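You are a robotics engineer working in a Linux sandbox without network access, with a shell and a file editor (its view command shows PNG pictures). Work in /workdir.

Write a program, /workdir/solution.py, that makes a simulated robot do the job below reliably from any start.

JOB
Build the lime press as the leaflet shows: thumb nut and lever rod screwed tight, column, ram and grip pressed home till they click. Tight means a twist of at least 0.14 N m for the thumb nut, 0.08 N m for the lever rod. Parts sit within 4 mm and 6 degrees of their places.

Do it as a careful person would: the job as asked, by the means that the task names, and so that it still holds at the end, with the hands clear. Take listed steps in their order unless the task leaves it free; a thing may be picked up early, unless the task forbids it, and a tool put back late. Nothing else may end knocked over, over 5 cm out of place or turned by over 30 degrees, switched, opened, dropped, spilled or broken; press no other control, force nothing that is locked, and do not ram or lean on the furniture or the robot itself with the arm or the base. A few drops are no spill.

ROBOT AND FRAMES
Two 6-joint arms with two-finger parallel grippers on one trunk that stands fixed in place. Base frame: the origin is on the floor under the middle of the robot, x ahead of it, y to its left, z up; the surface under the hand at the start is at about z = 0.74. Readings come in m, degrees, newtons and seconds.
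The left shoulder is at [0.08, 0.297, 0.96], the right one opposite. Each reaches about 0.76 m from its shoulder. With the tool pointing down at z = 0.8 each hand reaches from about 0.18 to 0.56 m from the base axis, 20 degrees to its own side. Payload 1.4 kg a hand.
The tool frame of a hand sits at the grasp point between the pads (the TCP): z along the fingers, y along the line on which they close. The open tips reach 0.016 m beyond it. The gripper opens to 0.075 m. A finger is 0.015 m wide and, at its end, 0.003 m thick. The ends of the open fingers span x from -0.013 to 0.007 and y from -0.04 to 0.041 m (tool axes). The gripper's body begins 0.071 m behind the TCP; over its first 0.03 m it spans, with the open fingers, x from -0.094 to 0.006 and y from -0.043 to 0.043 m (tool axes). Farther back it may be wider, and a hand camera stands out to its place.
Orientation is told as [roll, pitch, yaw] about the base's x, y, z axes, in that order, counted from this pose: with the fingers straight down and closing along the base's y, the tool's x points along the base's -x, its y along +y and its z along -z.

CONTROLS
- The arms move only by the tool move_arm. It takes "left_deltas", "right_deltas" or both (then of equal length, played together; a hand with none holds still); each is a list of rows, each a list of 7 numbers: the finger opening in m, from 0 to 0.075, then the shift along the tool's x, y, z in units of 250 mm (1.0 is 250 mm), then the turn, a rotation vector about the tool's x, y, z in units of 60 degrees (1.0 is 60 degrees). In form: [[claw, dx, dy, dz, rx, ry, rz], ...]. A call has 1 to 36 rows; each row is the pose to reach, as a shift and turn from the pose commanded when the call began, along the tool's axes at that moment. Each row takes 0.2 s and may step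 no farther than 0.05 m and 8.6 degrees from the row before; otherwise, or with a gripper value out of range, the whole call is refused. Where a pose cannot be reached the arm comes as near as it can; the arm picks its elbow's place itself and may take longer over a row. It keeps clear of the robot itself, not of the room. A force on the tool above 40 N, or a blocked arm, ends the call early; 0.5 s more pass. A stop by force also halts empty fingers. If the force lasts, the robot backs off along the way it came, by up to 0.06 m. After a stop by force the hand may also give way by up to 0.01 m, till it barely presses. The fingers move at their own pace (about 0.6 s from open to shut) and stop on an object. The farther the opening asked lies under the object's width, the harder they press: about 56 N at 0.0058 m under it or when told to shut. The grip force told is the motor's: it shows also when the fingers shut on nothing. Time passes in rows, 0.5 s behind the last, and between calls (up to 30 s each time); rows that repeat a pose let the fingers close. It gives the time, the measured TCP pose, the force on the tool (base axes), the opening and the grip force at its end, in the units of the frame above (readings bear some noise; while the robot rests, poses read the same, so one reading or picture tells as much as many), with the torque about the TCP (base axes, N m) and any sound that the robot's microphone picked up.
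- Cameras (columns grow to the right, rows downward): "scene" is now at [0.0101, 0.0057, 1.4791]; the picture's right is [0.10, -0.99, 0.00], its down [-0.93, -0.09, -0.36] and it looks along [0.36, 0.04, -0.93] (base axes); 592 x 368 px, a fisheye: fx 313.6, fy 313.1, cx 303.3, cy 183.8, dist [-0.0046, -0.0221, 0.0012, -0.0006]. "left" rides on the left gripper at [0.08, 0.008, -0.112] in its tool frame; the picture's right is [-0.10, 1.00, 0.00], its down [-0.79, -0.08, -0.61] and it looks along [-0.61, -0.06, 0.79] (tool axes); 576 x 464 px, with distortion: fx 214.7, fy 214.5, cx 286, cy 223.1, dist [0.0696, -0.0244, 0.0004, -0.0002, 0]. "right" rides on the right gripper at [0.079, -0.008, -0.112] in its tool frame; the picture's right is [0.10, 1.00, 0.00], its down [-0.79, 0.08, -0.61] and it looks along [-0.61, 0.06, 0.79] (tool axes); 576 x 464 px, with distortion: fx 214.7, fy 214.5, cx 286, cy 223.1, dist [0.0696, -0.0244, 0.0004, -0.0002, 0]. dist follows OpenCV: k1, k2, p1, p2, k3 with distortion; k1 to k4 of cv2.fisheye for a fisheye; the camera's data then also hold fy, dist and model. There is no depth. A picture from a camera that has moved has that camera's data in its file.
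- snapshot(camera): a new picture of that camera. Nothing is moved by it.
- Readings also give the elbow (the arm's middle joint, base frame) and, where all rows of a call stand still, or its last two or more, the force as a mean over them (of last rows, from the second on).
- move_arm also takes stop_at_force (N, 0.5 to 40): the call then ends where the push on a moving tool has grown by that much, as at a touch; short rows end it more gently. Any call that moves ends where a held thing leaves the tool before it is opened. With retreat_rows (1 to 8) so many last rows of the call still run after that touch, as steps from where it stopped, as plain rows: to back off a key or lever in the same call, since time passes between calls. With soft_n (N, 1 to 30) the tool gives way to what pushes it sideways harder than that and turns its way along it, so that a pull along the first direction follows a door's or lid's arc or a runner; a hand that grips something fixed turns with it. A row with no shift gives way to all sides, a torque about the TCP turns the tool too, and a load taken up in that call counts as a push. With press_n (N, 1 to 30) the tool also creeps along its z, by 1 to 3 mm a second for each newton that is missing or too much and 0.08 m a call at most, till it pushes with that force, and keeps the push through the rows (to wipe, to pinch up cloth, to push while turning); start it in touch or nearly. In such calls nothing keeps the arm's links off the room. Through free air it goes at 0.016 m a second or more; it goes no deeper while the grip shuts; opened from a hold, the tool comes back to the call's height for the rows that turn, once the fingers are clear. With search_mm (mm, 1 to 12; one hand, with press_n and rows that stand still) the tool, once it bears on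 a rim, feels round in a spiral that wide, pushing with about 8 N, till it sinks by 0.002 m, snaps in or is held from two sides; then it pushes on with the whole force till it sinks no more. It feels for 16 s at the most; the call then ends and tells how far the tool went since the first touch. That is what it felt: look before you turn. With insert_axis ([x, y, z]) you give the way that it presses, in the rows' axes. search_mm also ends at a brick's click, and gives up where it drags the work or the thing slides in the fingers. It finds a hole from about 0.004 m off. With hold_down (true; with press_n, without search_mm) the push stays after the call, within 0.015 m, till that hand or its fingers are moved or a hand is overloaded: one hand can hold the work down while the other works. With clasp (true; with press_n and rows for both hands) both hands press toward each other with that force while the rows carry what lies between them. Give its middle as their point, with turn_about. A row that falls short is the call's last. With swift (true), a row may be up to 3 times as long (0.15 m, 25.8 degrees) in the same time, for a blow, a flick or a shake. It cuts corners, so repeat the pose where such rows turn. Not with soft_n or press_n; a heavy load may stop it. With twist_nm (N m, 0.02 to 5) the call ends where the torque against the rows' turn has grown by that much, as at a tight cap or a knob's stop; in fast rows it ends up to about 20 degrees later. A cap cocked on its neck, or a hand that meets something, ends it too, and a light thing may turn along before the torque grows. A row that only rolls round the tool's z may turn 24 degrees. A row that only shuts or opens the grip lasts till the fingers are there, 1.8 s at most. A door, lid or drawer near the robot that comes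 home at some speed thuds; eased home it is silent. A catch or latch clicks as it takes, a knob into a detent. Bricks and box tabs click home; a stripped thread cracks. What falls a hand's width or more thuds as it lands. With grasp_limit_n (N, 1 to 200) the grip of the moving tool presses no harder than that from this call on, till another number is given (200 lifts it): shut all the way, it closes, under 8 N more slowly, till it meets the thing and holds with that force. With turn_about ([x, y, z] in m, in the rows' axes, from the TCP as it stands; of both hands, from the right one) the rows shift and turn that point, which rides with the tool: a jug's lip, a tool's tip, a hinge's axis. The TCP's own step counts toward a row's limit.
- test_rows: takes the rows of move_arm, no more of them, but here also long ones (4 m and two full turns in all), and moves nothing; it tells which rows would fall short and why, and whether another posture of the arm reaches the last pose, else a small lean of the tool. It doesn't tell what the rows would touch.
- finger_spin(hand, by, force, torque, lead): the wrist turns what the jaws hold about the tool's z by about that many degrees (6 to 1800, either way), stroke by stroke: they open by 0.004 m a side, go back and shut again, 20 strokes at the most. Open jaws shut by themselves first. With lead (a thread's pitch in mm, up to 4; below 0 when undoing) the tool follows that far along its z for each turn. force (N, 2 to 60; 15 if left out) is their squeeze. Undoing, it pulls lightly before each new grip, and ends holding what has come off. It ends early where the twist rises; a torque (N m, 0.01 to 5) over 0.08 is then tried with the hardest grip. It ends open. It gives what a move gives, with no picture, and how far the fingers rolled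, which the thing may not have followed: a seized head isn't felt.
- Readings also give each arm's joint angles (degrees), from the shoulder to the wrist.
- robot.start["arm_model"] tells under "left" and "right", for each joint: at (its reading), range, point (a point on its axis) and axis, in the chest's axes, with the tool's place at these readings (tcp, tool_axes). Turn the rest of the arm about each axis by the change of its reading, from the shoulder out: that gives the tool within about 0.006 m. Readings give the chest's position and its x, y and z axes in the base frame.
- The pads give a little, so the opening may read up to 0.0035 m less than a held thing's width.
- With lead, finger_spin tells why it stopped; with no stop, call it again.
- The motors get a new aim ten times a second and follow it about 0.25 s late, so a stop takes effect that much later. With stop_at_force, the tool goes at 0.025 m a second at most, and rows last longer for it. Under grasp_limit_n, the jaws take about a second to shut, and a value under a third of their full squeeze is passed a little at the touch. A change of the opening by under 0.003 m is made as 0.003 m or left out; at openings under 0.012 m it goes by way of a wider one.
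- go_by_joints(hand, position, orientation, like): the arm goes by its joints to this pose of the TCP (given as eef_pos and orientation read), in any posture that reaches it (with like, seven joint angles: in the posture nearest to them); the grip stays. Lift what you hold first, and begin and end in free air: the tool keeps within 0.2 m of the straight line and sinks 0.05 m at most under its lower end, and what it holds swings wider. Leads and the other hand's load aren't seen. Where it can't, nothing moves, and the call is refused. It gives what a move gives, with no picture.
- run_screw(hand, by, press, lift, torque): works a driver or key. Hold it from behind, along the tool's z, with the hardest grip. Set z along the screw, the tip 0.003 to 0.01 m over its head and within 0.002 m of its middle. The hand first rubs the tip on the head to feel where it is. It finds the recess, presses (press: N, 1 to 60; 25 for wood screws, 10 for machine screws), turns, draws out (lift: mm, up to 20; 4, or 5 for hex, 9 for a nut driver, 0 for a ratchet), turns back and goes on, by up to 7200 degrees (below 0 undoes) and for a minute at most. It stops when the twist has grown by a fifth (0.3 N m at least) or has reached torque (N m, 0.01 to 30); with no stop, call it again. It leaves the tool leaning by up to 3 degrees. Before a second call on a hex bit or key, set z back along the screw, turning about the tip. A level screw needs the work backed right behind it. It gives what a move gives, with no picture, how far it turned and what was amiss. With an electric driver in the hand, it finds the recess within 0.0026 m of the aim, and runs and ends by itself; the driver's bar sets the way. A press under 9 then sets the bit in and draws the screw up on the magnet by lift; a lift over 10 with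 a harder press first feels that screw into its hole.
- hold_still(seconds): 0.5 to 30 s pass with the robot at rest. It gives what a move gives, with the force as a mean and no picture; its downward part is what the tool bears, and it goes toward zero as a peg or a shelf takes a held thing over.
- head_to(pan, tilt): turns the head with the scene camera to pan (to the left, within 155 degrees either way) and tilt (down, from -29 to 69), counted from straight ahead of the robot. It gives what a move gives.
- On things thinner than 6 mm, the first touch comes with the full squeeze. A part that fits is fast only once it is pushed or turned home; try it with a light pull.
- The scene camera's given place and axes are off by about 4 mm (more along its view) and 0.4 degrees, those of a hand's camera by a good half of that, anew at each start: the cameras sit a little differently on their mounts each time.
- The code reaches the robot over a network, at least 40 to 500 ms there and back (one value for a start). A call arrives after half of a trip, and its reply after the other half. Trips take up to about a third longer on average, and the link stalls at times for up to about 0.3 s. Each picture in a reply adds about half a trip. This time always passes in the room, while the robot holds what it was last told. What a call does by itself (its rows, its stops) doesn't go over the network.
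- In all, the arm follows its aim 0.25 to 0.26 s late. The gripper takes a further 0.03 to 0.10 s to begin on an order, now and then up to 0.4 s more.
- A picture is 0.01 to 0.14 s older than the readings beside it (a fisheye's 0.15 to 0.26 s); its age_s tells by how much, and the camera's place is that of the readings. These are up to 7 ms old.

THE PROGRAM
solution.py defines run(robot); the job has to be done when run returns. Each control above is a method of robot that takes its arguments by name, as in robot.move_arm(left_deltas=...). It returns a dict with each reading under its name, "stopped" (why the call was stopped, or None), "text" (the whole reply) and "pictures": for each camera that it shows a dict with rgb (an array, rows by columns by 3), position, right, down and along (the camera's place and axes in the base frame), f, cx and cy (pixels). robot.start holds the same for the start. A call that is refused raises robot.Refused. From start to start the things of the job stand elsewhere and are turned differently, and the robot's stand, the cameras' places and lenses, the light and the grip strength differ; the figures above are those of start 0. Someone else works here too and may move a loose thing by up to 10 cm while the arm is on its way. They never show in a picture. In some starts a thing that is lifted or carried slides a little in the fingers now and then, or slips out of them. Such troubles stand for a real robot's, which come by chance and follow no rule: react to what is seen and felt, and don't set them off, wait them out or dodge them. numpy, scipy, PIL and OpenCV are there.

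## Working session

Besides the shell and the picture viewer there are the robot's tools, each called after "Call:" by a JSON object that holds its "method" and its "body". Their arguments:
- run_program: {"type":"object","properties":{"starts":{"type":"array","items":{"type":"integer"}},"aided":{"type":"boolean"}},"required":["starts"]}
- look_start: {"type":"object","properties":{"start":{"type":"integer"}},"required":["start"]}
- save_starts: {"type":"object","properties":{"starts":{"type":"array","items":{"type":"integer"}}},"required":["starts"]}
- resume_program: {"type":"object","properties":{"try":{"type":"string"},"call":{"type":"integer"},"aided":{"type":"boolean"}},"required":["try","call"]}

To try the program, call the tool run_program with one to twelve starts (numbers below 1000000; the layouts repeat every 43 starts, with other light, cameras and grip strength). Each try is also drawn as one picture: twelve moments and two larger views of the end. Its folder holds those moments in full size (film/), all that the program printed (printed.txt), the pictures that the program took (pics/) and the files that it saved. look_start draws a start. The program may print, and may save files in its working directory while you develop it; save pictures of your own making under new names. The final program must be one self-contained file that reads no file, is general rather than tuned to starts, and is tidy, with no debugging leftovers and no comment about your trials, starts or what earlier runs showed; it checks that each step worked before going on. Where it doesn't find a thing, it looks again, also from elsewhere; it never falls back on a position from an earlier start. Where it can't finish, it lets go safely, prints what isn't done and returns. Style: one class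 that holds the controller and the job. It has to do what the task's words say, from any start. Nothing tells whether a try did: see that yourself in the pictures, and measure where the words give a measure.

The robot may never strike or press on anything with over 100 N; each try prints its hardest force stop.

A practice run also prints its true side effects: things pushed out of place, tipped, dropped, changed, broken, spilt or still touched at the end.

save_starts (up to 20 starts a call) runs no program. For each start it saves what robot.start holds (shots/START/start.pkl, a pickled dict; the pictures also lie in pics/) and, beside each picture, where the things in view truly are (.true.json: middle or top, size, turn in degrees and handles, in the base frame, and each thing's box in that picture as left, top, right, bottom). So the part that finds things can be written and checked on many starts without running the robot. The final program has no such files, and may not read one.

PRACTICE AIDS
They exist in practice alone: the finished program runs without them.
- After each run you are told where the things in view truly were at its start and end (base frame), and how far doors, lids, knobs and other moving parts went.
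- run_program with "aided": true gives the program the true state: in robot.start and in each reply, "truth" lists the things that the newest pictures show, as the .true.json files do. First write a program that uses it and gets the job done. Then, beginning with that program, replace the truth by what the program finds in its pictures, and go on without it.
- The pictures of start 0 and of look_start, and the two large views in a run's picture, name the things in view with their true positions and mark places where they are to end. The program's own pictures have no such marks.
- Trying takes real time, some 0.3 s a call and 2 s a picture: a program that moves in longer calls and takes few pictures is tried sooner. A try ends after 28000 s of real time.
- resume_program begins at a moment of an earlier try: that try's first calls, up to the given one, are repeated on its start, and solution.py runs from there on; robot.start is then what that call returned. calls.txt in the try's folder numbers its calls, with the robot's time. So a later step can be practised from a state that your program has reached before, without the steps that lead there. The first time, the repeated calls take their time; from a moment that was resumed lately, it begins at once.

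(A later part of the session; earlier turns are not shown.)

```bash
cd /workdir && sed -n 1,330p src/d_job.py
```

```text
# ------------------------------------------------------------------ the job

MATERIAL = {"base": "green", "holder": "brown", "ring arm": "green", "gear head": "green", "sleeve": "black",
            "grip": "black",
            **dict.fromkeys(("column", "cup", "funnel", "strainer", "dome", "nut", "ram", "rod"), "steel")}
# The share of its edges by which a thing is known where it is expected, and the score that ends a search.
RECOGNISED = {"steel": 0.27, "brown": 0.33, "green": 0.38, "black": 0.48}
SURE = {"steel": 0.75, "brown": 0.75, "green": 0.88, "black": 0.85}
# Odds for a part to lie upside down: some look alike both ways, and the nut then shows few of its edges.
UPTURNED = {"sleeve": -1, "strainer": -1, "nut": 0.25}
LOOSE = ("holder", "ring arm", "gear head", "sleeve", "grip", "cup", "strainer", "dome", "nut")


def part(mate, seat, clear, entry, symmetry, grasps, squeeze=40, weight=0.9, catch=0, thread=0, tight=0):
    """mate: what it goes into or onto. seat: its place on the base. clear, entry: how far above that place it is
    free, and meets its mate. symmetry: the ways in which it fits (0: round). grasps: (x, y, z, least z of
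    the fingers, width, depth on the pads). All in mm; squeeze and weight in N."""
    return Record(mate=mate, seat=pose(np.array(seat) * MM), clear=clear * MM, entry=entry * MM, symmetry=symmetry,
                  grasps=np.array(grasps) * MM, squeeze=squeeze, weight=weight, catch=catch * MM,
                  thread=thread * MM, tight=tight)


PARTS = {
    "column": part("base", (50, 0, 20), 28, 28, 4, [(0, 0, z, 0, 18, 2) for z in (150, 135, 120)], 40, 1.8, catch=5),
    "cup": part("base", (-25, 0, 20), 6.2, 6.2, 0, [(0, 0, 40, 0, 51, 4)], 25),
    "ring arm": part("column", (50, 0, 100), 118, 104, 1, [(0, 0, 23, 0, 32, 13), (-32, 0, 5, 2.5, 22, 12)], 60),
    "funnel": part("ring arm", (-25, 0, 81), 28, 11, 0, [(0, 0, 34, 31.5, 57, 9)], 25),
    "strainer": part("funnel", (-25, 0, 114.4), 6.3, 6.3, 0, [(0, 0, 11, 8, 57, 9)], 25),
    "dome": part("strainer", (-24.4, 0, 118.4), 22, 7.4, 0, [(0, 0, 34, 29.5, 19, 9), (0, 0, 10, 4, 46.5, 9)]),
    "sleeve": part("column", (50, 0, 134), 84, 70, 4, [(0, 0, 25, 0, 26, 7)]),
    "gear head": part("column", (50, 0, 172), 46, 32, 1, [(0, 0, 20, 0, 31.4, 6), (-41, -10, 19, 11, 54, 7)], 60),
    "nut": part("column", (50, 0, 204.3), 14, 14, 0, [(0, 0, 8, 4, 26.5, 8)], thread=7.5, tight=0.14),
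    "ram": part("gear head", (-25, 0, 146), 58, 58, 0, [(0, 0, 78, 70, 18, 7)], catch=5),
    "rod": part("gear head", (10, -26, 184.3), 18, 18, 0, [(0, 0, 46, 0, 16, 5)], thread=2.5, tight=0.08),
    "grip": part("rod", (10, -26, 240.3), 42, 42, 0, [(0, 0, 30, 0, 23.3, 9)], catch=8),
}
LIFT = 0.055
LEAD = 1.25 * MM / (2 * np.pi)
PITCHES = (-45, -38, -30, -22, -12, 0, 15, 25, 35, 45, 55, 65, 78, 90, 105, 120)
FROM_BELOW = tuple(range(135, 301, 15))
# Where a part cannot be taken squarely, the fingers may come to it tilted and turned by so much.
SKEWS = list(itertools.product((0, -12, 12, -24, 24), (0, -12, 12, -24, 24, -34, 34)))
POOR = -1.5
SOCKETS = {"column": 0.04, "funnel": 0.012, "ram": 0.026, "rod": 0.022}
IN_HOLDER = {"column": pose((-0.072, 0, 0.014)), "funnel": pose((-0.006, 0, 0.024)), "ram": pose((0.048, 0, 0.014)),
             "rod": pose((0.088, 0, 0.014))}
TRUNK = shape([box(120, 88, 760, 900, 40, y) for y in range(-352, 353, 176)] + [cone(60, 60, 890, 1560, -30)]
              + [cone(55, 55, 890, 990, 80, y) for y in (-297, 297)])
OPEN = 0.075
FRICTION = np.array([0.3, 0.85, 0.85, 0.6, 0.45, 0.45]) * DEG
PLAY = np.array([0.14, 0, 0, 0, 0.05, 0.03]) * DEG
GIVE = np.array([0.15, 0.1, 0.1, 0.8, 0.6, 0.3]) * DEG
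# An arm's calibration: twist of the shoulder, joint offsets, flex per torque of three joints, twist of the tool.
USUAL = np.r_[np.zeros(4), -0.8 * DEG, np.zeros(7), np.array([0.05, 0.04, 0.15]) * DEG, np.zeros(6)]
DOUBT = np.r_[np.array([11, 7, 5]) * MM, np.array([0.3, 0.5, 0.6, 0.6, 0.6, 0.9, 2.8, 2.5, 2.5]) * DEG,
              np.array([0.015, 0.02, 0.12]) * DEG, np.full(3, 1.2 * MM), np.full(3, 0.3 * DEG)]
JITTER = spread(0.5, 0.13)
IDLE_TWIST = 0.055
TOUCH = 4.0
NEIGHBOURS = shape([box(300, 200, 0, 90, 50, 680), box(150, 200, 0, 300, 300, 750)])
SLID = spread(np.array([3.5, 0.6, 3.5]), np.array([1, 6, 1]))
SEAT_PLAY = np.r_[np.full(3, 1.5 * MM), np.array([2, 2, 2.5]) * DEG]
IN_HAND = spread(np.array([1.2, 0.6, 1.2]), np.array([0.5, 1.2, 0.5]))


class Trouble(Exception):
    """A step did not work out."""


class PressBuilder:
    def __init__(self, robot):
        self.robot = robot
        self.reply = robot.start
        self.random = np.random.default_rng(0)
        self.arms = {side: self.make_arm(side) for side in HANDS}
        self.things = {}
        self.lost = set()
        self.handled = set()
        self.bench = None
        self.clutter = []
        self.racked = dict(IN_HOLDER)
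        self.built = {}
        self.mishaps = []
        self.unscrewed = {name: spec.thread for name, spec in PARTS.items()}
        self.snapped = False

    # -------------------------------------------------------------- knowing where the arms are

    def make_arm(self, side):
        start = self.robot.start
        joints = np.array(start["arm_model"][side]["point"]) + start["chest position"]
        arm = Record(side=side, shoulder=pose((*joints[0, :2], joints[1, 2])), calibration=USUAL.copy(),
                     cov=np.diag(DOUBT ** 2), sightings=[], friction=FRICTION.copy(), bias=np.zeros(6),
                     heading=np.zeros(6), opening=OPEN, held=None, fingers=np.eye(4), trim=np.eye(4),
                     watching=False, anchored=False)
        arm.q = arm.aim = self.read_joints(arm)
        arm.mount = inv(self.read_tool(side)) @ make_view(start["pictures"][side]).pose
        return arm

    def read_tool(self, side):
        turn = Rotation.from_euler("xyz", self.reply[side + "_orientation"], degrees=True)
        return pose(self.reply[side + "_eef_pos"], turn.as_matrix() @ np.diag([-1.0, 1.0, -1.0]))

    def read_joints(self, arm):
        return posture(inv(arm.shoulder) @ self.read_tool(arm.side))

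    def width(self, arm):
        return self.reply[arm.side + "_gripper_width"]

    def links(self, arm, q, calibration):
        bent = q + calibration[6:12] + weight_torque(q) * np.r_[0, calibration[12:15], 0, 0]
        return arm.shoulder @ twist(calibration[:6]) @ chain(bent)

    def tool(self, arm, q=None, calibration=None):
        """Where the tool truly is at these joint angles."""
        c = arm.calibration if calibration is None else calibration
        return self.links(arm, arm.q if q is None else q, c)[..., 6, :, :] @ twist(c[15:]) @ arm.trim

    def solve(self, arm, tools):
        """The joint angles at which the tool truly has these poses."""
        c = arm.calibration
        q = posture(inv(arm.shoulder @ twist(c[:6])) @ tools @ inv(twist(c[15:]) @ arm.trim)) - c[6:12]
        return q - weight_torque(q) * np.r_[0, c[12:15], 0, 0]

    def camera(self, arm):
        """The hand camera's true pose in the tool frame."""
        return inv(arm.fingers) @ arm.mount

    def sensitivity(self, arm, q, frame):
        """Twists of the tool, in frame, for each number of the calibration."""
        back = np.linalg.inv(self.tool(arm, q)) @ frame
        change = np.array([inv(frame) @ self.tool(arm, q, arm.calibration + 1e-6 * unit) @ back
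                           for unit in np.eye(len(USUAL))])
        return np.moveaxis(change[..., [0, 1, 2, 2, 0, 1], [3, 3, 3, 1, 2, 0]], 0, -1) / 1e-6

    def doubt(self, arm, frame, touching=False):
        """Covariance of the tool's pose as a twist of frame; a touch bends the arm unseen by the motors."""
        slope = self.sensitivity(arm, arm.q, frame)
        cov = slope @ arm.cov @ slope.T + carried(JITTER, inv(frame) @ self.tool(arm))
        if touching:
            give = adjoint(inv(frame) @ pose(self.tool(arm)[:3, 3])) @ jacobian(arm.q) * GIVE
            cov = cov + give @ give.T
        return cov

    def recalibrate(self, arm):
        """Fits the arm's calibration to all the tool poses that its camera has measured."""
        for _ in range(4):
            info, pull = np.diag(DOUBT ** -2), (USUAL - arm.calibration) / DOUBT ** 2
            for q, tool, weight in arm.sightings:
                error = -untwist(inv(tool) @ self.tool(arm, q))
                slope = self.sensitivity(arm, q, tool)
                weight = weight / (1 + error @ weight @ error / 30) if len(arm.sightings) > 4 else weight
                info, pull = info + slope.T @ weight @ slope, pull + slope.T @ weight @ error
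            arm.cov = np.linalg.inv(info)
            arm.calibration = arm.calibration + arm.cov @ pull

    # -------------------------------------------------------------- moving

    def other(self, arm):
        return self.arms["right" if arm.side == "left" else "left"]

    def take_reply(self, reply):
        self.reply = reply
        self.snapped |= "snap" in reply["text"]
        for arm in self.arms.values():
            read = self.read_joints(arm)
            arm.q = np.clip(arm.q, read - PLAY, read + PLAY)

    def anchor(self, arm):
        """Commands the pose that the arm has, so that the rows start from a known one."""
        side, arm.aim, arm.heading, arm.anchored = arm.side, self.read_joints(arm), np.zeros(6), False
        with contextlib.suppress(self.robot.Refused):
            self.take_reply(self.robot.go_by_joints(hand=side, position=self.reply[side + "_eef_pos"],
                                                    orientation=self.reply[side + "_orientation"],
                                                    like=self.reply[side + "_joint angles"]))
            arm.anchored = True

    def send(self, arm, aims, **options):
        """Commands these joint angles in turn."""
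        steps, last = [], arm.aim
        for aim in aims:
            change = untwist(inv(chain(last)[6]) @ chain(aim)[6])
            count = 1 + int(max(norm(change[:3]) / 0.04, norm(change[3:]) / (7 * DEG)))
            steps += list(np.linspace(last, aim, count + 1)[1:])
            last = aim
        for first in range(0, len(steps), 36):
            batch = np.array(steps[first:first + 36])
            rows = [[float(arm.opening), *(untwist(T) / np.repeat([0.25, 60 * DEG], 3)).tolist()]
                    for T in inv(chain(arm.aim)[6]) @ chain(batch)[:, 6]]
            self.take_reply(self.robot.move_arm(**{arm.side + "_deltas": rows}, **options))
            arm.aim = batch[-1]
            text = self.reply["text"]
            why = self.reply["stopped"] or "leant" in text and "it touched something"
            if why or "out of reach" in text:
                self.anchor(arm)
                if why or any(float(short) > 0.006 for short in re.findall(r"short by ([\d.]+) m", text)):
                    raise Trouble(f"the {arm.side} arm fell short: {why or 'a pose was out of reach'}")

    def push(self, arm, force, q, point=(0, 0, 0)):
        """What to add to the joints' aims for a downward force through a point of the held part."""
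        lever = chain(q)[6, :3, :3] @ apply(arm.held.pose, point)
        return jacobian(q).T @ np.r_[-force * UP, np.cross(lever, -force * UP)] / STIFFNESS

    def holding(self, arm, q):
        """The aim that would keep the arm and its load in this posture if the joints had no friction."""
        if not arm.held or arm.opening:
            return q + arm.bias
        return q + arm.bias - self.push(arm, PARTS[arm.held.name].weight, q, SHAPES[arm.held.name].middle)

    def strain(self, arm):
        """The force with which the tool bears on something, from how far the joints trail their aims."""
        lag, slack, root = arm.aim - self.holding(arm, arm.q), arm.friction + PLAY, np.sqrt(STIFFNESS)
        return norm(np.linalg.pinv((jacobian(arm.q)[:3] / root).T) @ ((lag - np.clip(lag, -slack, slack)) * root))

    def drive(self, arm, path, push=0, learn=False, **options):
        """Follows a path of joint angles, leading each joint by its friction; push is added to the aims."""
        aims, last = [], arm.q
        for q in path:
            moving = np.abs(q - last) > 0.04 * DEG
            arm.heading = np.where(moving, np.sign(q - last), arm.heading)
            last = np.where(moving, q, last)
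            aims.append(self.holding(arm, q) + arm.heading * (arm.friction + PLAY))
        aims, before = list(np.array(aims) + push), arm.q
        if len(path) > 3:
            arm.q = path[-1] - 3 * PLAY * arm.heading
        self.send(arm, aims + aims[-1:], **options)
        if learn and self.strain(arm) < TOUCH:
            moved = np.abs(arm.q - (path[-4] if len(path) > 3 else before)) > 0.3 * DEG
            short = np.clip(path[-1] - arm.q, -DEG, DEG) * moved
            arm.bias += 0.4 * short
            arm.friction = np.clip(arm.friction + 0.15 * short * arm.heading, 0.3 * FRICTION, 2.5 * FRICTION)

    def straight(self, arm, start, goal, step=0.01):
        """Joint angles along a straight move of the tool."""
        shift, turn = goal[:3, 3] - start[:3, 3], untwist(inv(start) @ goal)[3:]
        count = 1 + int(max(norm(shift) / step, norm(turn) / (step * 5)))
        path = self.solve(arm, np.array([shifted(start, shift * k) @ twist(np.r_[0, 0, 0, turn * k])
                                         for k in np.arange(1, count + 1) / count]))
        if leeway(path).min() < -1 * DEG:
            raise Trouble(f"the {arm.side} arm cannot reach that far")
        return path

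    def slide(self, arm, goal, step=0.01, **options):
        self.drive(arm, self.straight(arm, self.tool(arm), goal, step), **options)

    def settle(self, arm, goal, point=None, within=0.5 * MM):
        """Trims the tool's pose till a point that rides with it is on the arc that the shoulder dips along."""
        point = goal[:3, 3] if point is None else point
        rider, lead = inv(goal) @ pose(point), 0.7 * arm.friction + PLAY
        for _ in range(9):
            if self.strain(arm) > TOUCH:
                return
            error = -untwist(pose(-point) @ self.tool(arm) @ rider)
            slope = adjoint(pose(self.tool(arm)[:3, 3] - point)) @ jacobian(arm.q)
            weights = np.diag(1 / np.array([within, within, 1.6 * MM, 0.7 * DEG, 0.7 * DEG, 0.8 * DEG]))
            weights[:2, 2] = -slope[:2, 1] / slope[2, 1] / within
            error, slope = weights @ error, weights @ slope
            if max(norm(error[:2]), np.abs(error[2:]).max()) < 1:
                break
            reluctance = np.diag([12.0, 6, 12, 1, 1, 2]) / DEG ** 2
            change = np.linalg.solve(slope.T @ slope + reluctance, slope.T @ error)
            wanted = np.abs(change) > np.array([0.12, 0.12, 0.12, 0.03, 0.03, 0.15]) * DEG
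            change[wanted] = np.linalg.solve((slope.T @ slope + reluctance)[np.ix_(wanted, wanted)],
                                             (slope.T @ error)[wanted])
            heading = np.where(wanted, np.sign(change), arm.heading)
            aim = arm.aim + wanted * change + (heading - arm.heading) * lead
            arm.heading, lead = heading, np.where(heading * arm.heading < 0, 0.7 * lead, lead)
            self.send(arm, [aim])
        extra = arm.aim - self.holding(arm, arm.q) - arm.heading * (arm.friction + PLAY)
        arm.bias += np.clip(0.5 * extra, -DEG / 3, DEG / 3)

    def dipped(self, q, depth):
        """The posture in which the shoulder alone has lowered the tool by depth."""
        return q - np.eye(6)[1] * depth / jacobian(q)[2, 1]

    def set_fingers(self, arm, opening, **options):
        """Opens the fingers, or shuts them till they press."""
        arm.opening = opening
        for _ in range(3):
            self.send(arm, [arm.aim] * 2, **options)
            if abs(self.width(arm) - opening) < 3 * MM or not opening and self.reply[arm.side + "_gripper_force"] > 15:
                break

    # -------------------------------------------------------------- keeping clear

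    def bodies(self, names=None):
        return [(SHAPES[name], T) for name, T in self.things.items() if names is None or name in names]

    def balls(self, arm, q, opening, load=None, calibration=None):
        """Centres (by posture) and radii of balls that cover the arm, its hand and a (shape, pose) load."""
        hand = hand_balls(round(opening, 3))
        if load:
            hand = np.vstack([hand, np.c_[apply(load[1], load[0].skin), np.zeros(len(load[0].skin))]])
        calibration = arm.calibration if calibration is None else calibration
        tools = self.tool(arm, q, calibration)
        links = np.einsum("nkij,kj->nki", self.links(arm, q, calibration)[:, LINK_BALLS[:, 0].astype(int), :3],
                          np.c_[LINK_BALLS[:, 1:4] * MM, np.ones(len(LINK_BALLS))])
        centres = hand[:, :3] @ tools[:, :3, :3].transpose(0, 2, 1) + tools[:, None, :3, 3]
        return np.concatenate([centres, links], 1), np.r_[hand[:, 3], LINK_BALLS[:, 4] * MM]

    def load(self, arm):
        return arm.held and (SHAPES[arm.held.name], arm.held.pose)

    def clearance(self, arm, q, opening=None, load=None, without=(), table=True, alone=False):
        """Least distance, up to 5 cm, from everything else in each of these postures.

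        The robot guards its trunk by its motors' angles, for open fingers and with a margin; that counts too.
        """
        centres, radii = self.balls(arm, q, OPEN, calibration=0 * USUAL)
        gaps = [least_gap(centres, radii + 5 * MM, [(TRUNK, np.eye(4))])]
        centres, radii = self.balls(arm, q, self.width(arm) if opening is None else opening, load)
        trunk = TRUNK, arm.shoulder @ twist(arm.calibration[:6]) @ inv(arm.shoulder)
        gaps.append(least_gap(centres, radii, [*self.bodies(set(self.things) - set(without)), *self.clutter, trunk]))
        if table:
            gaps.append((centres[..., 2] - TABLE - radii).min(1))
        if not alone:
            partner = self.other(arm)
            others, sizes = self.balls(partner, partner.q[None], self.width(partner), self.load(partner))
            for big in (sizes > 0.03, sizes <= 0.03):
                apart = cKDTree(others[0][big]).query(centres, distance_upper_bound=0.16)[0]
                gaps.append((apart - sizes[big].max() - radii - 0.01).min(1))
        return np.min(gaps, 0)

    def joint_line(self, start, goal):
        """Postures from start to goal, close enough for one row each."""
        tools = chain(np.linspace(start, goal, 9))[:, 6]
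        length = max(norm(np.diff(tools[:, :3, 3], axis=0)).sum() / 0.028, np.abs(goal - start).max() / (5 * DEG))
        return np.linspace(start, goal, 2 + int(length))[1:]
```

```bash
cd /workdir && sed -n 330,510p src/d_job.py; sed -n 236,250p src/e_job.py; cat dev/x14.py; cat dev/devbot.py
```

```text
        return np.linspace(start, goal, 2 + int(length))[1:]

    def route(self, arm, goal):
        """A clear path of joint angles to the goal: the direct one, or the shortest detour found."""
        start, load = arm.q, self.load(arm)
        ends = np.array([start, goal])
        tight, tips = 0.8 * self.clearance(arm, ends, load=load) - 2 * MM, chain(ends)[:, 6, :3, 3]

        def slack(postures, margin):
            """Clearance beyond the margin, which is less near a tight start or goal."""
            away = norm(chain(postures)[:, 6, None, :3, 3] - tips)
            return self.clearance(arm, postures, load=load) - np.minimum(margin, (tight + 0.2 * away).min(1))

        def through(stops, margin):
            path = np.vstack([self.joint_line(a, b) for a, b in zip((start, *stops), (*stops, goal))])
            clear = leeway(path).min() > min(0, leeway(start)) - DEG and all(
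                slack(path[k::4], margin).min() > 0 for k in range(min(4, len(path))))
            return path if clear else None

        path = through((), 0.032)
        for margin, scatter in itertools.product((0.032, 0.018), (0.03, 0.05, 0.08, 0.12, 0.16, 0.22)):
            if path is not None:
                break
            share = np.tile([[0.0], [1.0]], (100, 1)) + self.random.normal(0, 0.3, (200, 1))
            tools = self.tool(arm, start + np.clip(share, 0, 1) * (goal - start))
            tools[:, :3, 3] += scatter * (self.random.normal(0, 0.7, (200, 3)) + (-0.2, 0, 0.7))
            tools = np.array([T @ twist(np.r_[0, 0, 0, self.random.normal(0, 2 * scatter, 3)]) for T in tools])
            stops = self.solve(arm, tools)
            good = leeway(stops) > 0
            good[good] = slack(stops[good], margin) > 0.004
            detours = [(stop,) for stop in stops[good]]
            detours += list(zip(stops[0::2][good[0::2]], stops[1::2][good[1::2]]))
            detours.sort(key=lambda way: norm(np.diff([start, *way, goal], axis=0) * [2, 2, 2, 1, 1, 0.5]).sum())
            path = next((found for way in detours[:60] if (found := through(way, margin)) is not None), None)
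        if path is None:
            raise Trouble(f"no clear way for the {arm.side} arm")
        gaps = self.clearance(arm, np.vstack([start, path]), load=load)
        rows = np.ceil(0.044 / np.maximum(np.minimum(gaps[1:], gaps[:-1]), 0.015)).astype(int)
        return np.vstack([np.linspace(a, b, count + 1)[1:] for a, b, count in zip([start, *path], path, rows)])

    def travel(self, arm, goal):
        """Goes round all obstacles to a tool pose."""
        arm.trim, arm.watching = np.eye(4), False
        q = self.solve(arm, goal)
        if leeway(q) < -DEG:
            raise Trouble(f"the {arm.side} arm cannot reach that far")
        path = self.route(arm, q)
        last = path[-2] if len(path) > 1 else arm.q
        self.drive(arm, np.vstack([path[:-1], last + (q - last) * np.array([[0.55], [0.85], [1]])]), learn=True)
        if not arm.anchored:
            self.anchor(arm)

    def park(self, arm):
        """Draws the arm back to its own side, out of the way and of the head camera's view."""
        side = 1 if arm.side == "left" else -1
        goal = tool_pose((0.2, side * 0.56, 1.04), side * 55 * DEG, 35 * DEG)
        if norm(self.tool(arm)[:3, 3] - goal[:3, 3]) > 0.03:
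            self.travel(arm, goal)

    # -------------------------------------------------------------- looking

    def look(self, arm):
        """A picture from a hand's camera, with the camera's true pose and the hands blocked out."""
        view = make_view(self.robot.snapshot(camera=arm.side)["pictures"][arm.side])
        read = posture(inv(arm.shoulder) @ view.pose @ inv(arm.mount))
        arm.q = np.clip(arm.q, read - PLAY, read + PLAY)
        view.arm, view.pose = arm, self.tool(arm) @ self.camera(arm)
        for each in self.arms.values():
            block_out_hand(view, self.tool(each), self.width(each))
        return view

    def find_fingers(self, arm, picture):
        """Measures how the fingers sit before the hand's camera."""
        view = make_view(picture)
        view.pose = arm.mount
        seen = fit(view, [(finger_outline(self.width(arm)), np.eye(4))], np.eye(4),
                   spread(np.array([2, 2, 3.2]), 0.2))
        if seen.share > 0.5:
            arm.fingers = twist(seen.step)
        return seen.share > 0.5

    def places(self):
        """Where everything is, held things too."""
        return {**self.things, **{arm.held.name: self.tool(arm) @ arm.held.pose
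                                  for arm in self.arms.values() if arm.held}}

    def fit_things(self, view, names, frame, cov, places=None):
        places = places or self.places()
        return fit(view, [(SHAPES[name], places[name]) for name in names], frame, cov,
                   [(SHAPES[name], T) for name, T in places.items() if name not in names and name in SHAPES])

    def measure(self, views, frame, doubts, touching=None):
        """Corrects the poses of parts, and of the hands that look, against the rest of the press.

        doubts holds a covariance for each part, as a twist of frame. The result holds the corrected places,
        the doubts that are left, the fits of each part in all views, and which parts were recognised.
        """
        cameras = [view.arm for view in views]
        keys = [arm.side for arm in cameras] + list(doubts)
        riders = {**dict.fromkeys(self.racked, "holder"), **{arm.held.name: arm.side for arm in cameras if arm.held}}
        moves = {key: np.kron([other in (key, riders.get(key)) for other in keys], np.eye(6)) for key in keys}
        cov = block_diag(*(self.doubt(arm, frame, arm is touching) for arm in cameras), *doubts.values())
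        places = {**self.places(), **{arm.side: self.tool(arm) for arm in cameras}}
        fits, found = {name: [] for name in ("base", *doubts)}, set()
        for view, name in itertools.product(views, fits):
            mix = moves.get(name, 0) - moves[view.arm.side]
            view.pose = places[view.arm.side] @ self.camera(view.arm)
            error = (2.5 if riders.get(name) == view.arm.side else 0.9) * MM
            prior = mix @ cov @ mix.T + range_doubt(view, SHAPES[name], places[name], frame, error)
            names = [each for each in self.group(name) if each == name or each not in doubts]
            seen = self.fit_things(view, names, frame, prior, places)
            fits[name].append(seen)
            if seen.share > 0.27 and seen.count >= 25:
                found.add(name)
                gain = cov @ mix.T @ np.linalg.inv(prior)
                cov = cov - gain @ (prior - np.linalg.inv(seen.info + np.linalg.inv(prior))) @ gain.T
                places.update({key: nudged(places[key], frame, moves[key] @ gain @ seen.step) for key in keys})
        left = {key: cov[6 * k:6 * k + 6, 6 * k:6 * k + 6] for k, key in enumerate(keys)}
        return Record(places={key: places[key] for key in keys}, doubts=left, fits=fits, found=found)

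    def believe(self, places):
        """Takes over the measured poses of hands and parts."""
        for side, arm in self.arms.items():
            if side in places:
                arm.trim = twist(untwist(arm.trim @ inv(self.tool(arm)) @ places[side]))
            if arm.held and arm.held.name in places:
                arm.held.pose = inv(self.tool(arm)) @ places[arm.held.name]
        for name, T in places.items():
            if name in self.things:
                self.note(name, self.within_play(name, T) if name in self.built else T)

    def within_play(self, name, T):
        """The nearest pose that a part can have in its seat."""
        seat = self.things["base"] @ PARTS[name].seat
        return seat @ twist(np.clip(untwist(inv(seat) @ T), -SEAT_PLAY, SEAT_PLAY))

    def viewpoints(self, arm, point, distances, pitches, rolls=(0,)):
        """Reachable postures in which the hand's camera has a free view of a point."""
        tools = []
        for azimuth, pitch, roll, far in itertools.product(range(-120, 121, 15), pitches, rolls, distances):
            turn = tool_pose((0, 0, 0), azimuth * DEG, pitch * DEG) @ upright(0, 0, 0, roll * DEG)
            tools.append(shifted(turn, point - apply(turn, arm.mount[:3, 3] + far * np.array([-0.26, 0, 0.966]))))
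        q = self.solve(arm, np.array(tools))
        q = q[leeway(q) > 6 * DEG]
        return q[self.clearance(arm, q, OPEN) > 0.035] if len(q) else q

    def calibrate(self, arm):
        """Looks at the base from where the arm's errors are least known; gives the pictures."""
        base, taken = self.things["base"], []
        choices = self.viewpoints(arm, apply(base, (0, 0, 0.02)), (0.24, 0.33), (0, 15, 30, 45), (-60, 0, 60))
        while len(arm.sightings) < 7:
            if not len(choices) or len(taken) > 14:
                raise Trouble(f"the {arm.side} hand's camera does not find the base")
            slopes = self.sensitivity(arm, choices, base) / np.sqrt(np.diag(JITTER))[:, None]
            unknown = np.einsum("nij,jk,nik->n", slopes, arm.cov, slopes)
            best = np.argmax(unknown) if arm.sightings else np.argmin(norm(choices - choices.mean(0)))
            q, choices = choices[best], np.delete(choices, best, 0)
            try:
                self.travel(arm, self.tool(arm, q))
            except Trouble:
                continue
            view, cov = self.look(arm), self.doubt(arm, base)
            taken.append((view, arm.q))
            seen = self.fit_things(view, ["base"], base, cov)
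            if seen.share > 0.35 and seen.count > 150:
                held_back = np.linalg.solve(seen.info + 0.02 * np.linalg.inv(cov), np.linalg.solve(cov, seen.step))
                tool = base @ inv(twist(seen.step + held_back)) @ inv(base) @ self.tool(arm)
                noise = carried(np.linalg.inv(seen.info), inv(tool) @ base) + JITTER
                arm.sightings.append((arm.q, tool, np.linalg.inv(noise)))
                self.recalibrate(arm)
        for view, q in taken:
            view.pose = self.tool(arm, q) @ self.camera(arm)
        return [view for view, _ in taken]
            sunk = norm(off[:2]) < 0.015 and off[2] < -3 * MM
            possible = seen.worth > 0.35 and not sunk and is_pinched(SHAPES[name], seen.pose, self.width(arm))
            seen.rank = seen.worth + bonus if bonus or possible else 0
        held.pose = before
        return max(results, key=lambda seen: seen.rank)

    def back_off(self, arm, far):
        """Moves the hand up, or else back along its fingers, as steeply as the arm reaches."""
        tool = self.tool(arm)
        ways = np.linspace(UP, -tool[:3, 2], 4)
        goals = np.array([shifted(tool, far * way / norm(way)) for way in ways])
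        self.slide(arm, goals[np.argmax(np.minimum(leeway(self.solve(arm, goals)), 0))])

    def release(self, arm, place, lift=LIFT):
        """Lets go of the held part, which is at this place, and rises."""
class Dropper(Dev):
    def send(s, arm, aims, **options):
        who = [sys._getframe(k).f_code.co_name for k in (2, 3)]
        mode = s.drops.get(arm.held.name) if arm.held and not arm.opening else None
        if mode == 'lift' and who[1] == 'raise_load' or mode == 'carry' and who[0] == 'travel' and len(aims) > 6:
            n = arm.held.name; del s.drops[n]
            k = max(2, int(len(aims) * (s.dice.uniform(0.5, 0.9) if mode == 'lift' else s.dice.uniform(0.1, 0.45))))
            super().send(arm, aims[:k]); arm.opening = min(OPEN, arm.held.width + 0.012)
            super().send(arm, (aims[k:] + aims[-1:] * 3)[:3]); arm.opening = 0.0
            s.take_reply(s.robot.hold_still(seconds=1.0))
            raise Trouble(f'INJECTED {mode} {n} z {((s.tool(arm) @ arm.held.pose)[2, 3] - TABLE) * 1e3:.0f}')
        return super().send(arm, aims, **options)
import io
def run(robot):
    s = Dropper(robot); s.dice = np.random.default_rng(int(robot.start['pictures']['scene']['rgb'].sum()))
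    s.drops = {n: 'lift' if s.dice.random() < 0.65 else 'carry' for n in PARTS if s.dice.random() < 0.42}; plan = dict(s.drops)
    out = io.StringIO()
    with contextlib.redirect_stdout(out):
        try: s.build()
        except Exception: log(traceback.format_exc()); print('CRASH')
        for n in list(s.drops):
            try:
                log('#### fetch only', n); arm = s.persist(s.fetch, n) if s.drops.update({n: 'lift'}) is None else None
                log('#### fetched', n); s.put_back(arm)
            except Trouble as e: log('#### failed', n, e); print('Failed fetch', n, e)
            except Exception: log(traceback.format_exc()); print('CRASH')
    log(out.getvalue()); print(plan); print('\n'.join(l[:150] for l in out.getvalue().split('\n') if l.startswith(('Giv', 'CRA', 'Fail'))))
    print('built', len(s.built), 'troubles', out.getvalue().count('Trouble')); s.save('end'); s.overview(); log('END', s.reply['time_s'], {n: s.true_off(n) for n in PARTS})


# ================= development layer
import pickle, base64, time, traceback, sys
np.set_printoptions(precision=2, suppress=True, linewidth=200)
TRUE = {'press base': 'base', 'square column': 'column', 'juice cup': 'cup', 'ring arm': 'ring arm', 'funnel': 'funnel', 'strainer cone': 'strainer',
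        'pressing dome': 'dome', 'spacer sleeve': 'sleeve', 'gear head': 'gear head', 'thumb nut': 'nut', 'ram': 'ram', 'lever rod': 'rod', 'lever grip': 'grip', 'parts holder': 'holder', 'leaflet': 'leaflet'}
MID = {'ring arm': (-46, 0), 'gear head': (-36, -11)}
U = np.array([1e3, 1e3, 1e3, 57.3, 57.3, 57.3])
def true_pose(t):
    n = TRUE[t['name']]; yaw = (t['yaw'] + (0 if n == 'holder' else 90)) * DEG
    if n == 'grip' and t['foot_top_z'][1] - t['foot_top_z'][0] < 0.04:
        return pose(t['centre'], rotation((0, 0, yaw)) @ rotation((0, np.pi / 2, 0))) @ pose((0, 0, -0.027))
    return upright(*t['centre'][:2], t['foot_top_z'][0], yaw) @ pose((*(-np.array(MID.get(n, (0, 0))) * MM), 0))
class Spy:
    def __init__(s, robot): s.r = robot; s.start = robot.start; s.Refused = robot.Refused; s.n = 0; s.truth = {}; s.note(robot.start); s.trace = []
    def note(s, r):
        for t in r.get('truth') or []:
            if t['name'] in TRUE and not (t['name'] in ('parts holder', 'leaflet') and t['centre'][1] > 0.33): s.truth[TRUE[t['name']]] = dict(t, n=s.n)
    def __getattr__(s, k):
        def call(**kw):
            r = getattr(s.r, k)(**kw); s.n += 1; s.note(r)
            extra = [l for l in r['text'].split('\n') if not l.startswith(('left', 'right', 'chest', 'head', 'time', 'stops so'))] if k != 'snapshot' else []
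            if 'out of reach' in r['text']: extra = [l for l in r['text'].split('\n') if 'reach' in l]
            if extra: log('   >>', s.n, extra)
            return r
        return call
TRACE = []
LOG = open('log.txt', 'w')
def log(*a): print(*a, file=LOG, flush=True)
class Dev(PressBuilder):
    keep = True
    def __init__(s, robot):
        super().__init__(Spy(robot))
    def look(s, arm):
        v = super().look(arm)
        if s.keep: s.dump(v, arm.side)
        return v
    def overview(s, pan=0):
        v = super().overview(pan); s.dump(v, 'scene'); return v
    def dump(s, v, side):
        pickle.dump(dict(view={k: x for k, x in vars(v).items() if k not in ('tones', 'arm')}, side=side, state={k: x for k, x in vars(s).items() if k not in ('robot', 'reply', 'trace')}, why=sys._getframe(3).f_code.co_name + ' ' + sys._getframe(2).f_code.co_name, widths={k: x for k, x in s.reply.items() if 'width' in k}, things=dict(s.things), truth={k: t for k, t in s.robot.truth.items() if t['n'] == s.robot.n},
                         arms={h: (s.tool(a), s.width(a), a.held and dict(vars(a.held))) for h, a in s.arms.items()}), open(f'v{s.robot.n:04d}.pkl', 'wb'))
    def fit_things(s, view, names, frame, cov, places=None):
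        r = super().fit_things(view, names, frame, cov, places); s.fits = getattr(s, 'fits', []) + ['%s%.0f/%d' % (names[0][:2] if names[0] != 'base' else 'P', r.share * 100, r.count)]; return r
    def send(s, arm, aims, **options):
        q0 = arm.q
        try: return super().send(arm, aims, **options)
        finally: TRACE.append(dict(n=s.robot.n, side=arm.side, who=sys._getframe(2).f_code.co_name, q0=q0, aim=arm.aim, q=arm.q, heading=arm.heading, bias=arm.bias.copy(), friction=arm.friction, F=s.reply[arm.side + '_contact_force'], M=s.reply[arm.side + '_moment'], w=s.width(arm), grip=s.reply[arm.side + '_gripper_force'], held=arm.held and (arm.held.name, arm.held.pose), tool=s.tool(arm)))
    def check_hold(s, arm, views, doubts, touching=False):
        before = arm.held.pose; r = super().check_hold(arm, views, doubts, touching); s.flush(); n = arm.held.name; t = s.robot.truth.get(n)
        s.fits = ['%s%.0f/%d' % (k[:2], f.share * 100, f.count) for k, fs in r.fits.items() for f in fs] + ['worth %.2f' % r.worth]
        off = apply(inv(s.things['base']) @ r.places[n], SHAPES[n].middle) - apply(inv(s.true_base()), t['centre']) if t and t['n'] >= s.robot.n - 1 else np.zeros(3)
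        if r.slid or norm(off) > 0.005 or r.worth < 0.36: log('   HOLD', s.robot.n, len(views), n, 'slid' if r.slid else 'same', short(untwist(r.pose @ inv(before)) * U), 'error', short(off * 1e3), t and t['tilt'], ' '.join(s.fits))
        return r
    def flush(s):
        f, s.fits = getattr(s, 'fits', []), []
        return ' '.join(f[-10:])
    def save(s, tag):
        pickle.dump(TRACE, open('trace.pkl', 'wb')); state = {k: v for k, v in vars(s).items() if k not in ('robot', 'reply')}
        pickle.dump(state, open(f"state_{tag.replace(' ', '')}_{s.robot.n}.pkl", 'wb')); log('== state', tag, s.robot.n, 't', s.reply.get('time_s'))
    @classmethod
    def resumed(cls, robot, blob, n):
        s = cls.__new__(cls); vars(s).update(pickle.loads(base64.b64decode(blob))); s.robot = Spy(robot); s.robot.n = n; s.reply = robot.start
        if 'left_eef_pos' not in s.reply: s.take_reply(s.robot.hold_still(seconds=0.5))
        return s
    def true_base(s):
        b = s.bench; return upright(round(b[0, 3] / 0.05 + 0.1) * 0.05 - 0.005, round((b[1, 3] - 0.03) / 0.05) * 0.05 + 0.03, TABLE)
    def error(s, n):
        t = s.robot.truth.get(n)
        if t is None or n not in s.things: return None
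        return short((apply(inv(s.things['base']) @ s.things[n], SHAPES[n].middle) - apply(inv(s.true_base()), t['centre'])) * 1e3) + ('' if t['n'] >= s.robot.n - 1 else 'old')
    def survey(s):
        if 'base' in s.things: return
        super().survey(); s.flush(); log('survey', {n: s.error(n) for n in LOOSE}, 'leaflet' in s.things); s.save('survey')
    def sight_load(s, arm, touching=False):
        s.flush(); r = super().sight_load(arm, touching); log('   load', s.robot.n, 'touch' * touching, 'est', s.where(arm), 'true', s.true_off(arm.held.name), s.flush()); return r
    def where(s, arm): return short(untwist(inv(s.things['base'] @ PARTS[arm.held.name].seat) @ s.tool(arm) @ arm.held.pose) * U)
    def true_off(s, n):
        t = s.robot.truth.get(n)
        if t is None or t['n'] < s.robot.n - 1: return None
        return '%s yaw %d tilt %d' % (short((inv(s.true_base() @ PARTS[n].seat) @ np.r_[t['centre'], 1])[:3] * 1e3 - (*MID.get(n, (0, 0)), SHAPES[n].size[2] * 500)), t['yaw'] + 90, t['tilt'])
    def confirm(s, name, T, views):
        r = super().confirm(name, T, views); s.fits = getattr(s, 'fits', []) + ['%s~%.2f' % (name, r.share)]; return r
    def sight_part(s, arm, name):
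        before = s.error(name); s.flush()
        try: super().sight_part(arm, name)
        finally: log('   part', s.robot.n, name, 'error', before, '->', s.error(name), s.flush())
    def search(s, name):
        log('   search', name, s.robot.n, s.error(name)); s.save('search'); super().search(name); log('   found', s.error(name), 'tilt %.0f' % (tilt_of(s.things[name]) / DEG), 'true tilt', s.robot.truth.get(name, {}).get('tilt'), s.flush())
    def tell(s, arm, tag, pic=False):
        log('  ', tag, s.robot.n, s.where(arm), 'F', s.reply[arm.side + '_contact_force'], 'w', s.width(arm), *((s.look(s.other(arm)) and s.true_off(arm.held.name),) if pic else ()))
    def plan(s, name, early=False):
        t = time.process_time(); p = super().plan(name, early)
        if p and np.isfinite(p.score) and not np.allclose(p.take.tool, p.take.square): log('   SKEW', short(untwist(inv(p.take.square) @ p.take.tool) * U))
        if p and np.isfinite(p.score): log('---', name, 'early' * early, p.arm.side, p.take.kind, 'score %.1f' % p.score, 'stop', None if p.stop is None else short(np.r_[p.stop.pose[:2, 3] * 1e3, tilt_of(p.stop.pose) / DEG, tilt_of(p.stop.rest) / DEG]), 'cpu %.1f' % (time.process_time() - t), 't', s.reply.get('time_s'))
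        return p
    def probe(s, arm, aside):
        super().probe(arm, aside); s.tell(arm, 'probe')
    def sinks(s, arm):
        r = super().sinks(arm)
        return r
    def stir(s, arm, *a, **k):
        super().stir(arm, *a, **k); s.tell(arm, 'stir')
    def lower(s, arm):
        s.save(arm.held.name + 'in'); super().lower(arm); s.tell(arm, 'lowered')
    def centre(s, arm):
        super().centre(arm); s.tell(arm, 'centred')
    def wind(s, arm, goal):
        m = super().wind(arm, goal)
        log('   swing %.0f h %.2f' % (goal / DEG, s.unscrewed[arm.held.name] * 1e3), s.where(arm), 'M %.2f' % m, s.reply[arm.side + '_contact_force'], 'w', s.width(arm), s.true_off(arm.held.name))
        return m
    def screw(s, arm):
        super().screw(arm); log('   swing tight'); log('   tight', s.robot.n, '%.2f' % (s.unscrewed[arm.held.name] * 1e3), s.reply[arm.side + '_moment'][2])
    def put_down(s, arm, *a):
        n = arm.held.name; super().put_down(arm, *a); log('   put down', s.robot.n, n)
    def press(s, arm, force, rows=3):
        r = super().press(arm, force, rows); s.tell(arm, 'press %g' % force); return r
    def is_seated(s, arm, name):
        s.flush(); r = super().is_seated(arm, name)
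        log('   seated', name, r, short(untwist(inv(s.things['base'] @ PARTS[name].seat) @ s.things[name]) * U), 'true', s.true_off(name), s.flush()); return r
    def recover(s, arm):
        if arm.side == 'left': log('!!! trouble', s.robot.n, sys.exc_info()[1]); s.save('trouble')
        super().recover(arm)
    def install(s, name):
        if name in s.built: return
        super().install(name); s.save(name)
def short(v): return '[' + ' '.join('%.1f' % x for x in v) + ']'
def begin(robot):
    return Dev.resumed(robot, BLOB, CALL) if BLOB else Dev(robot)
```

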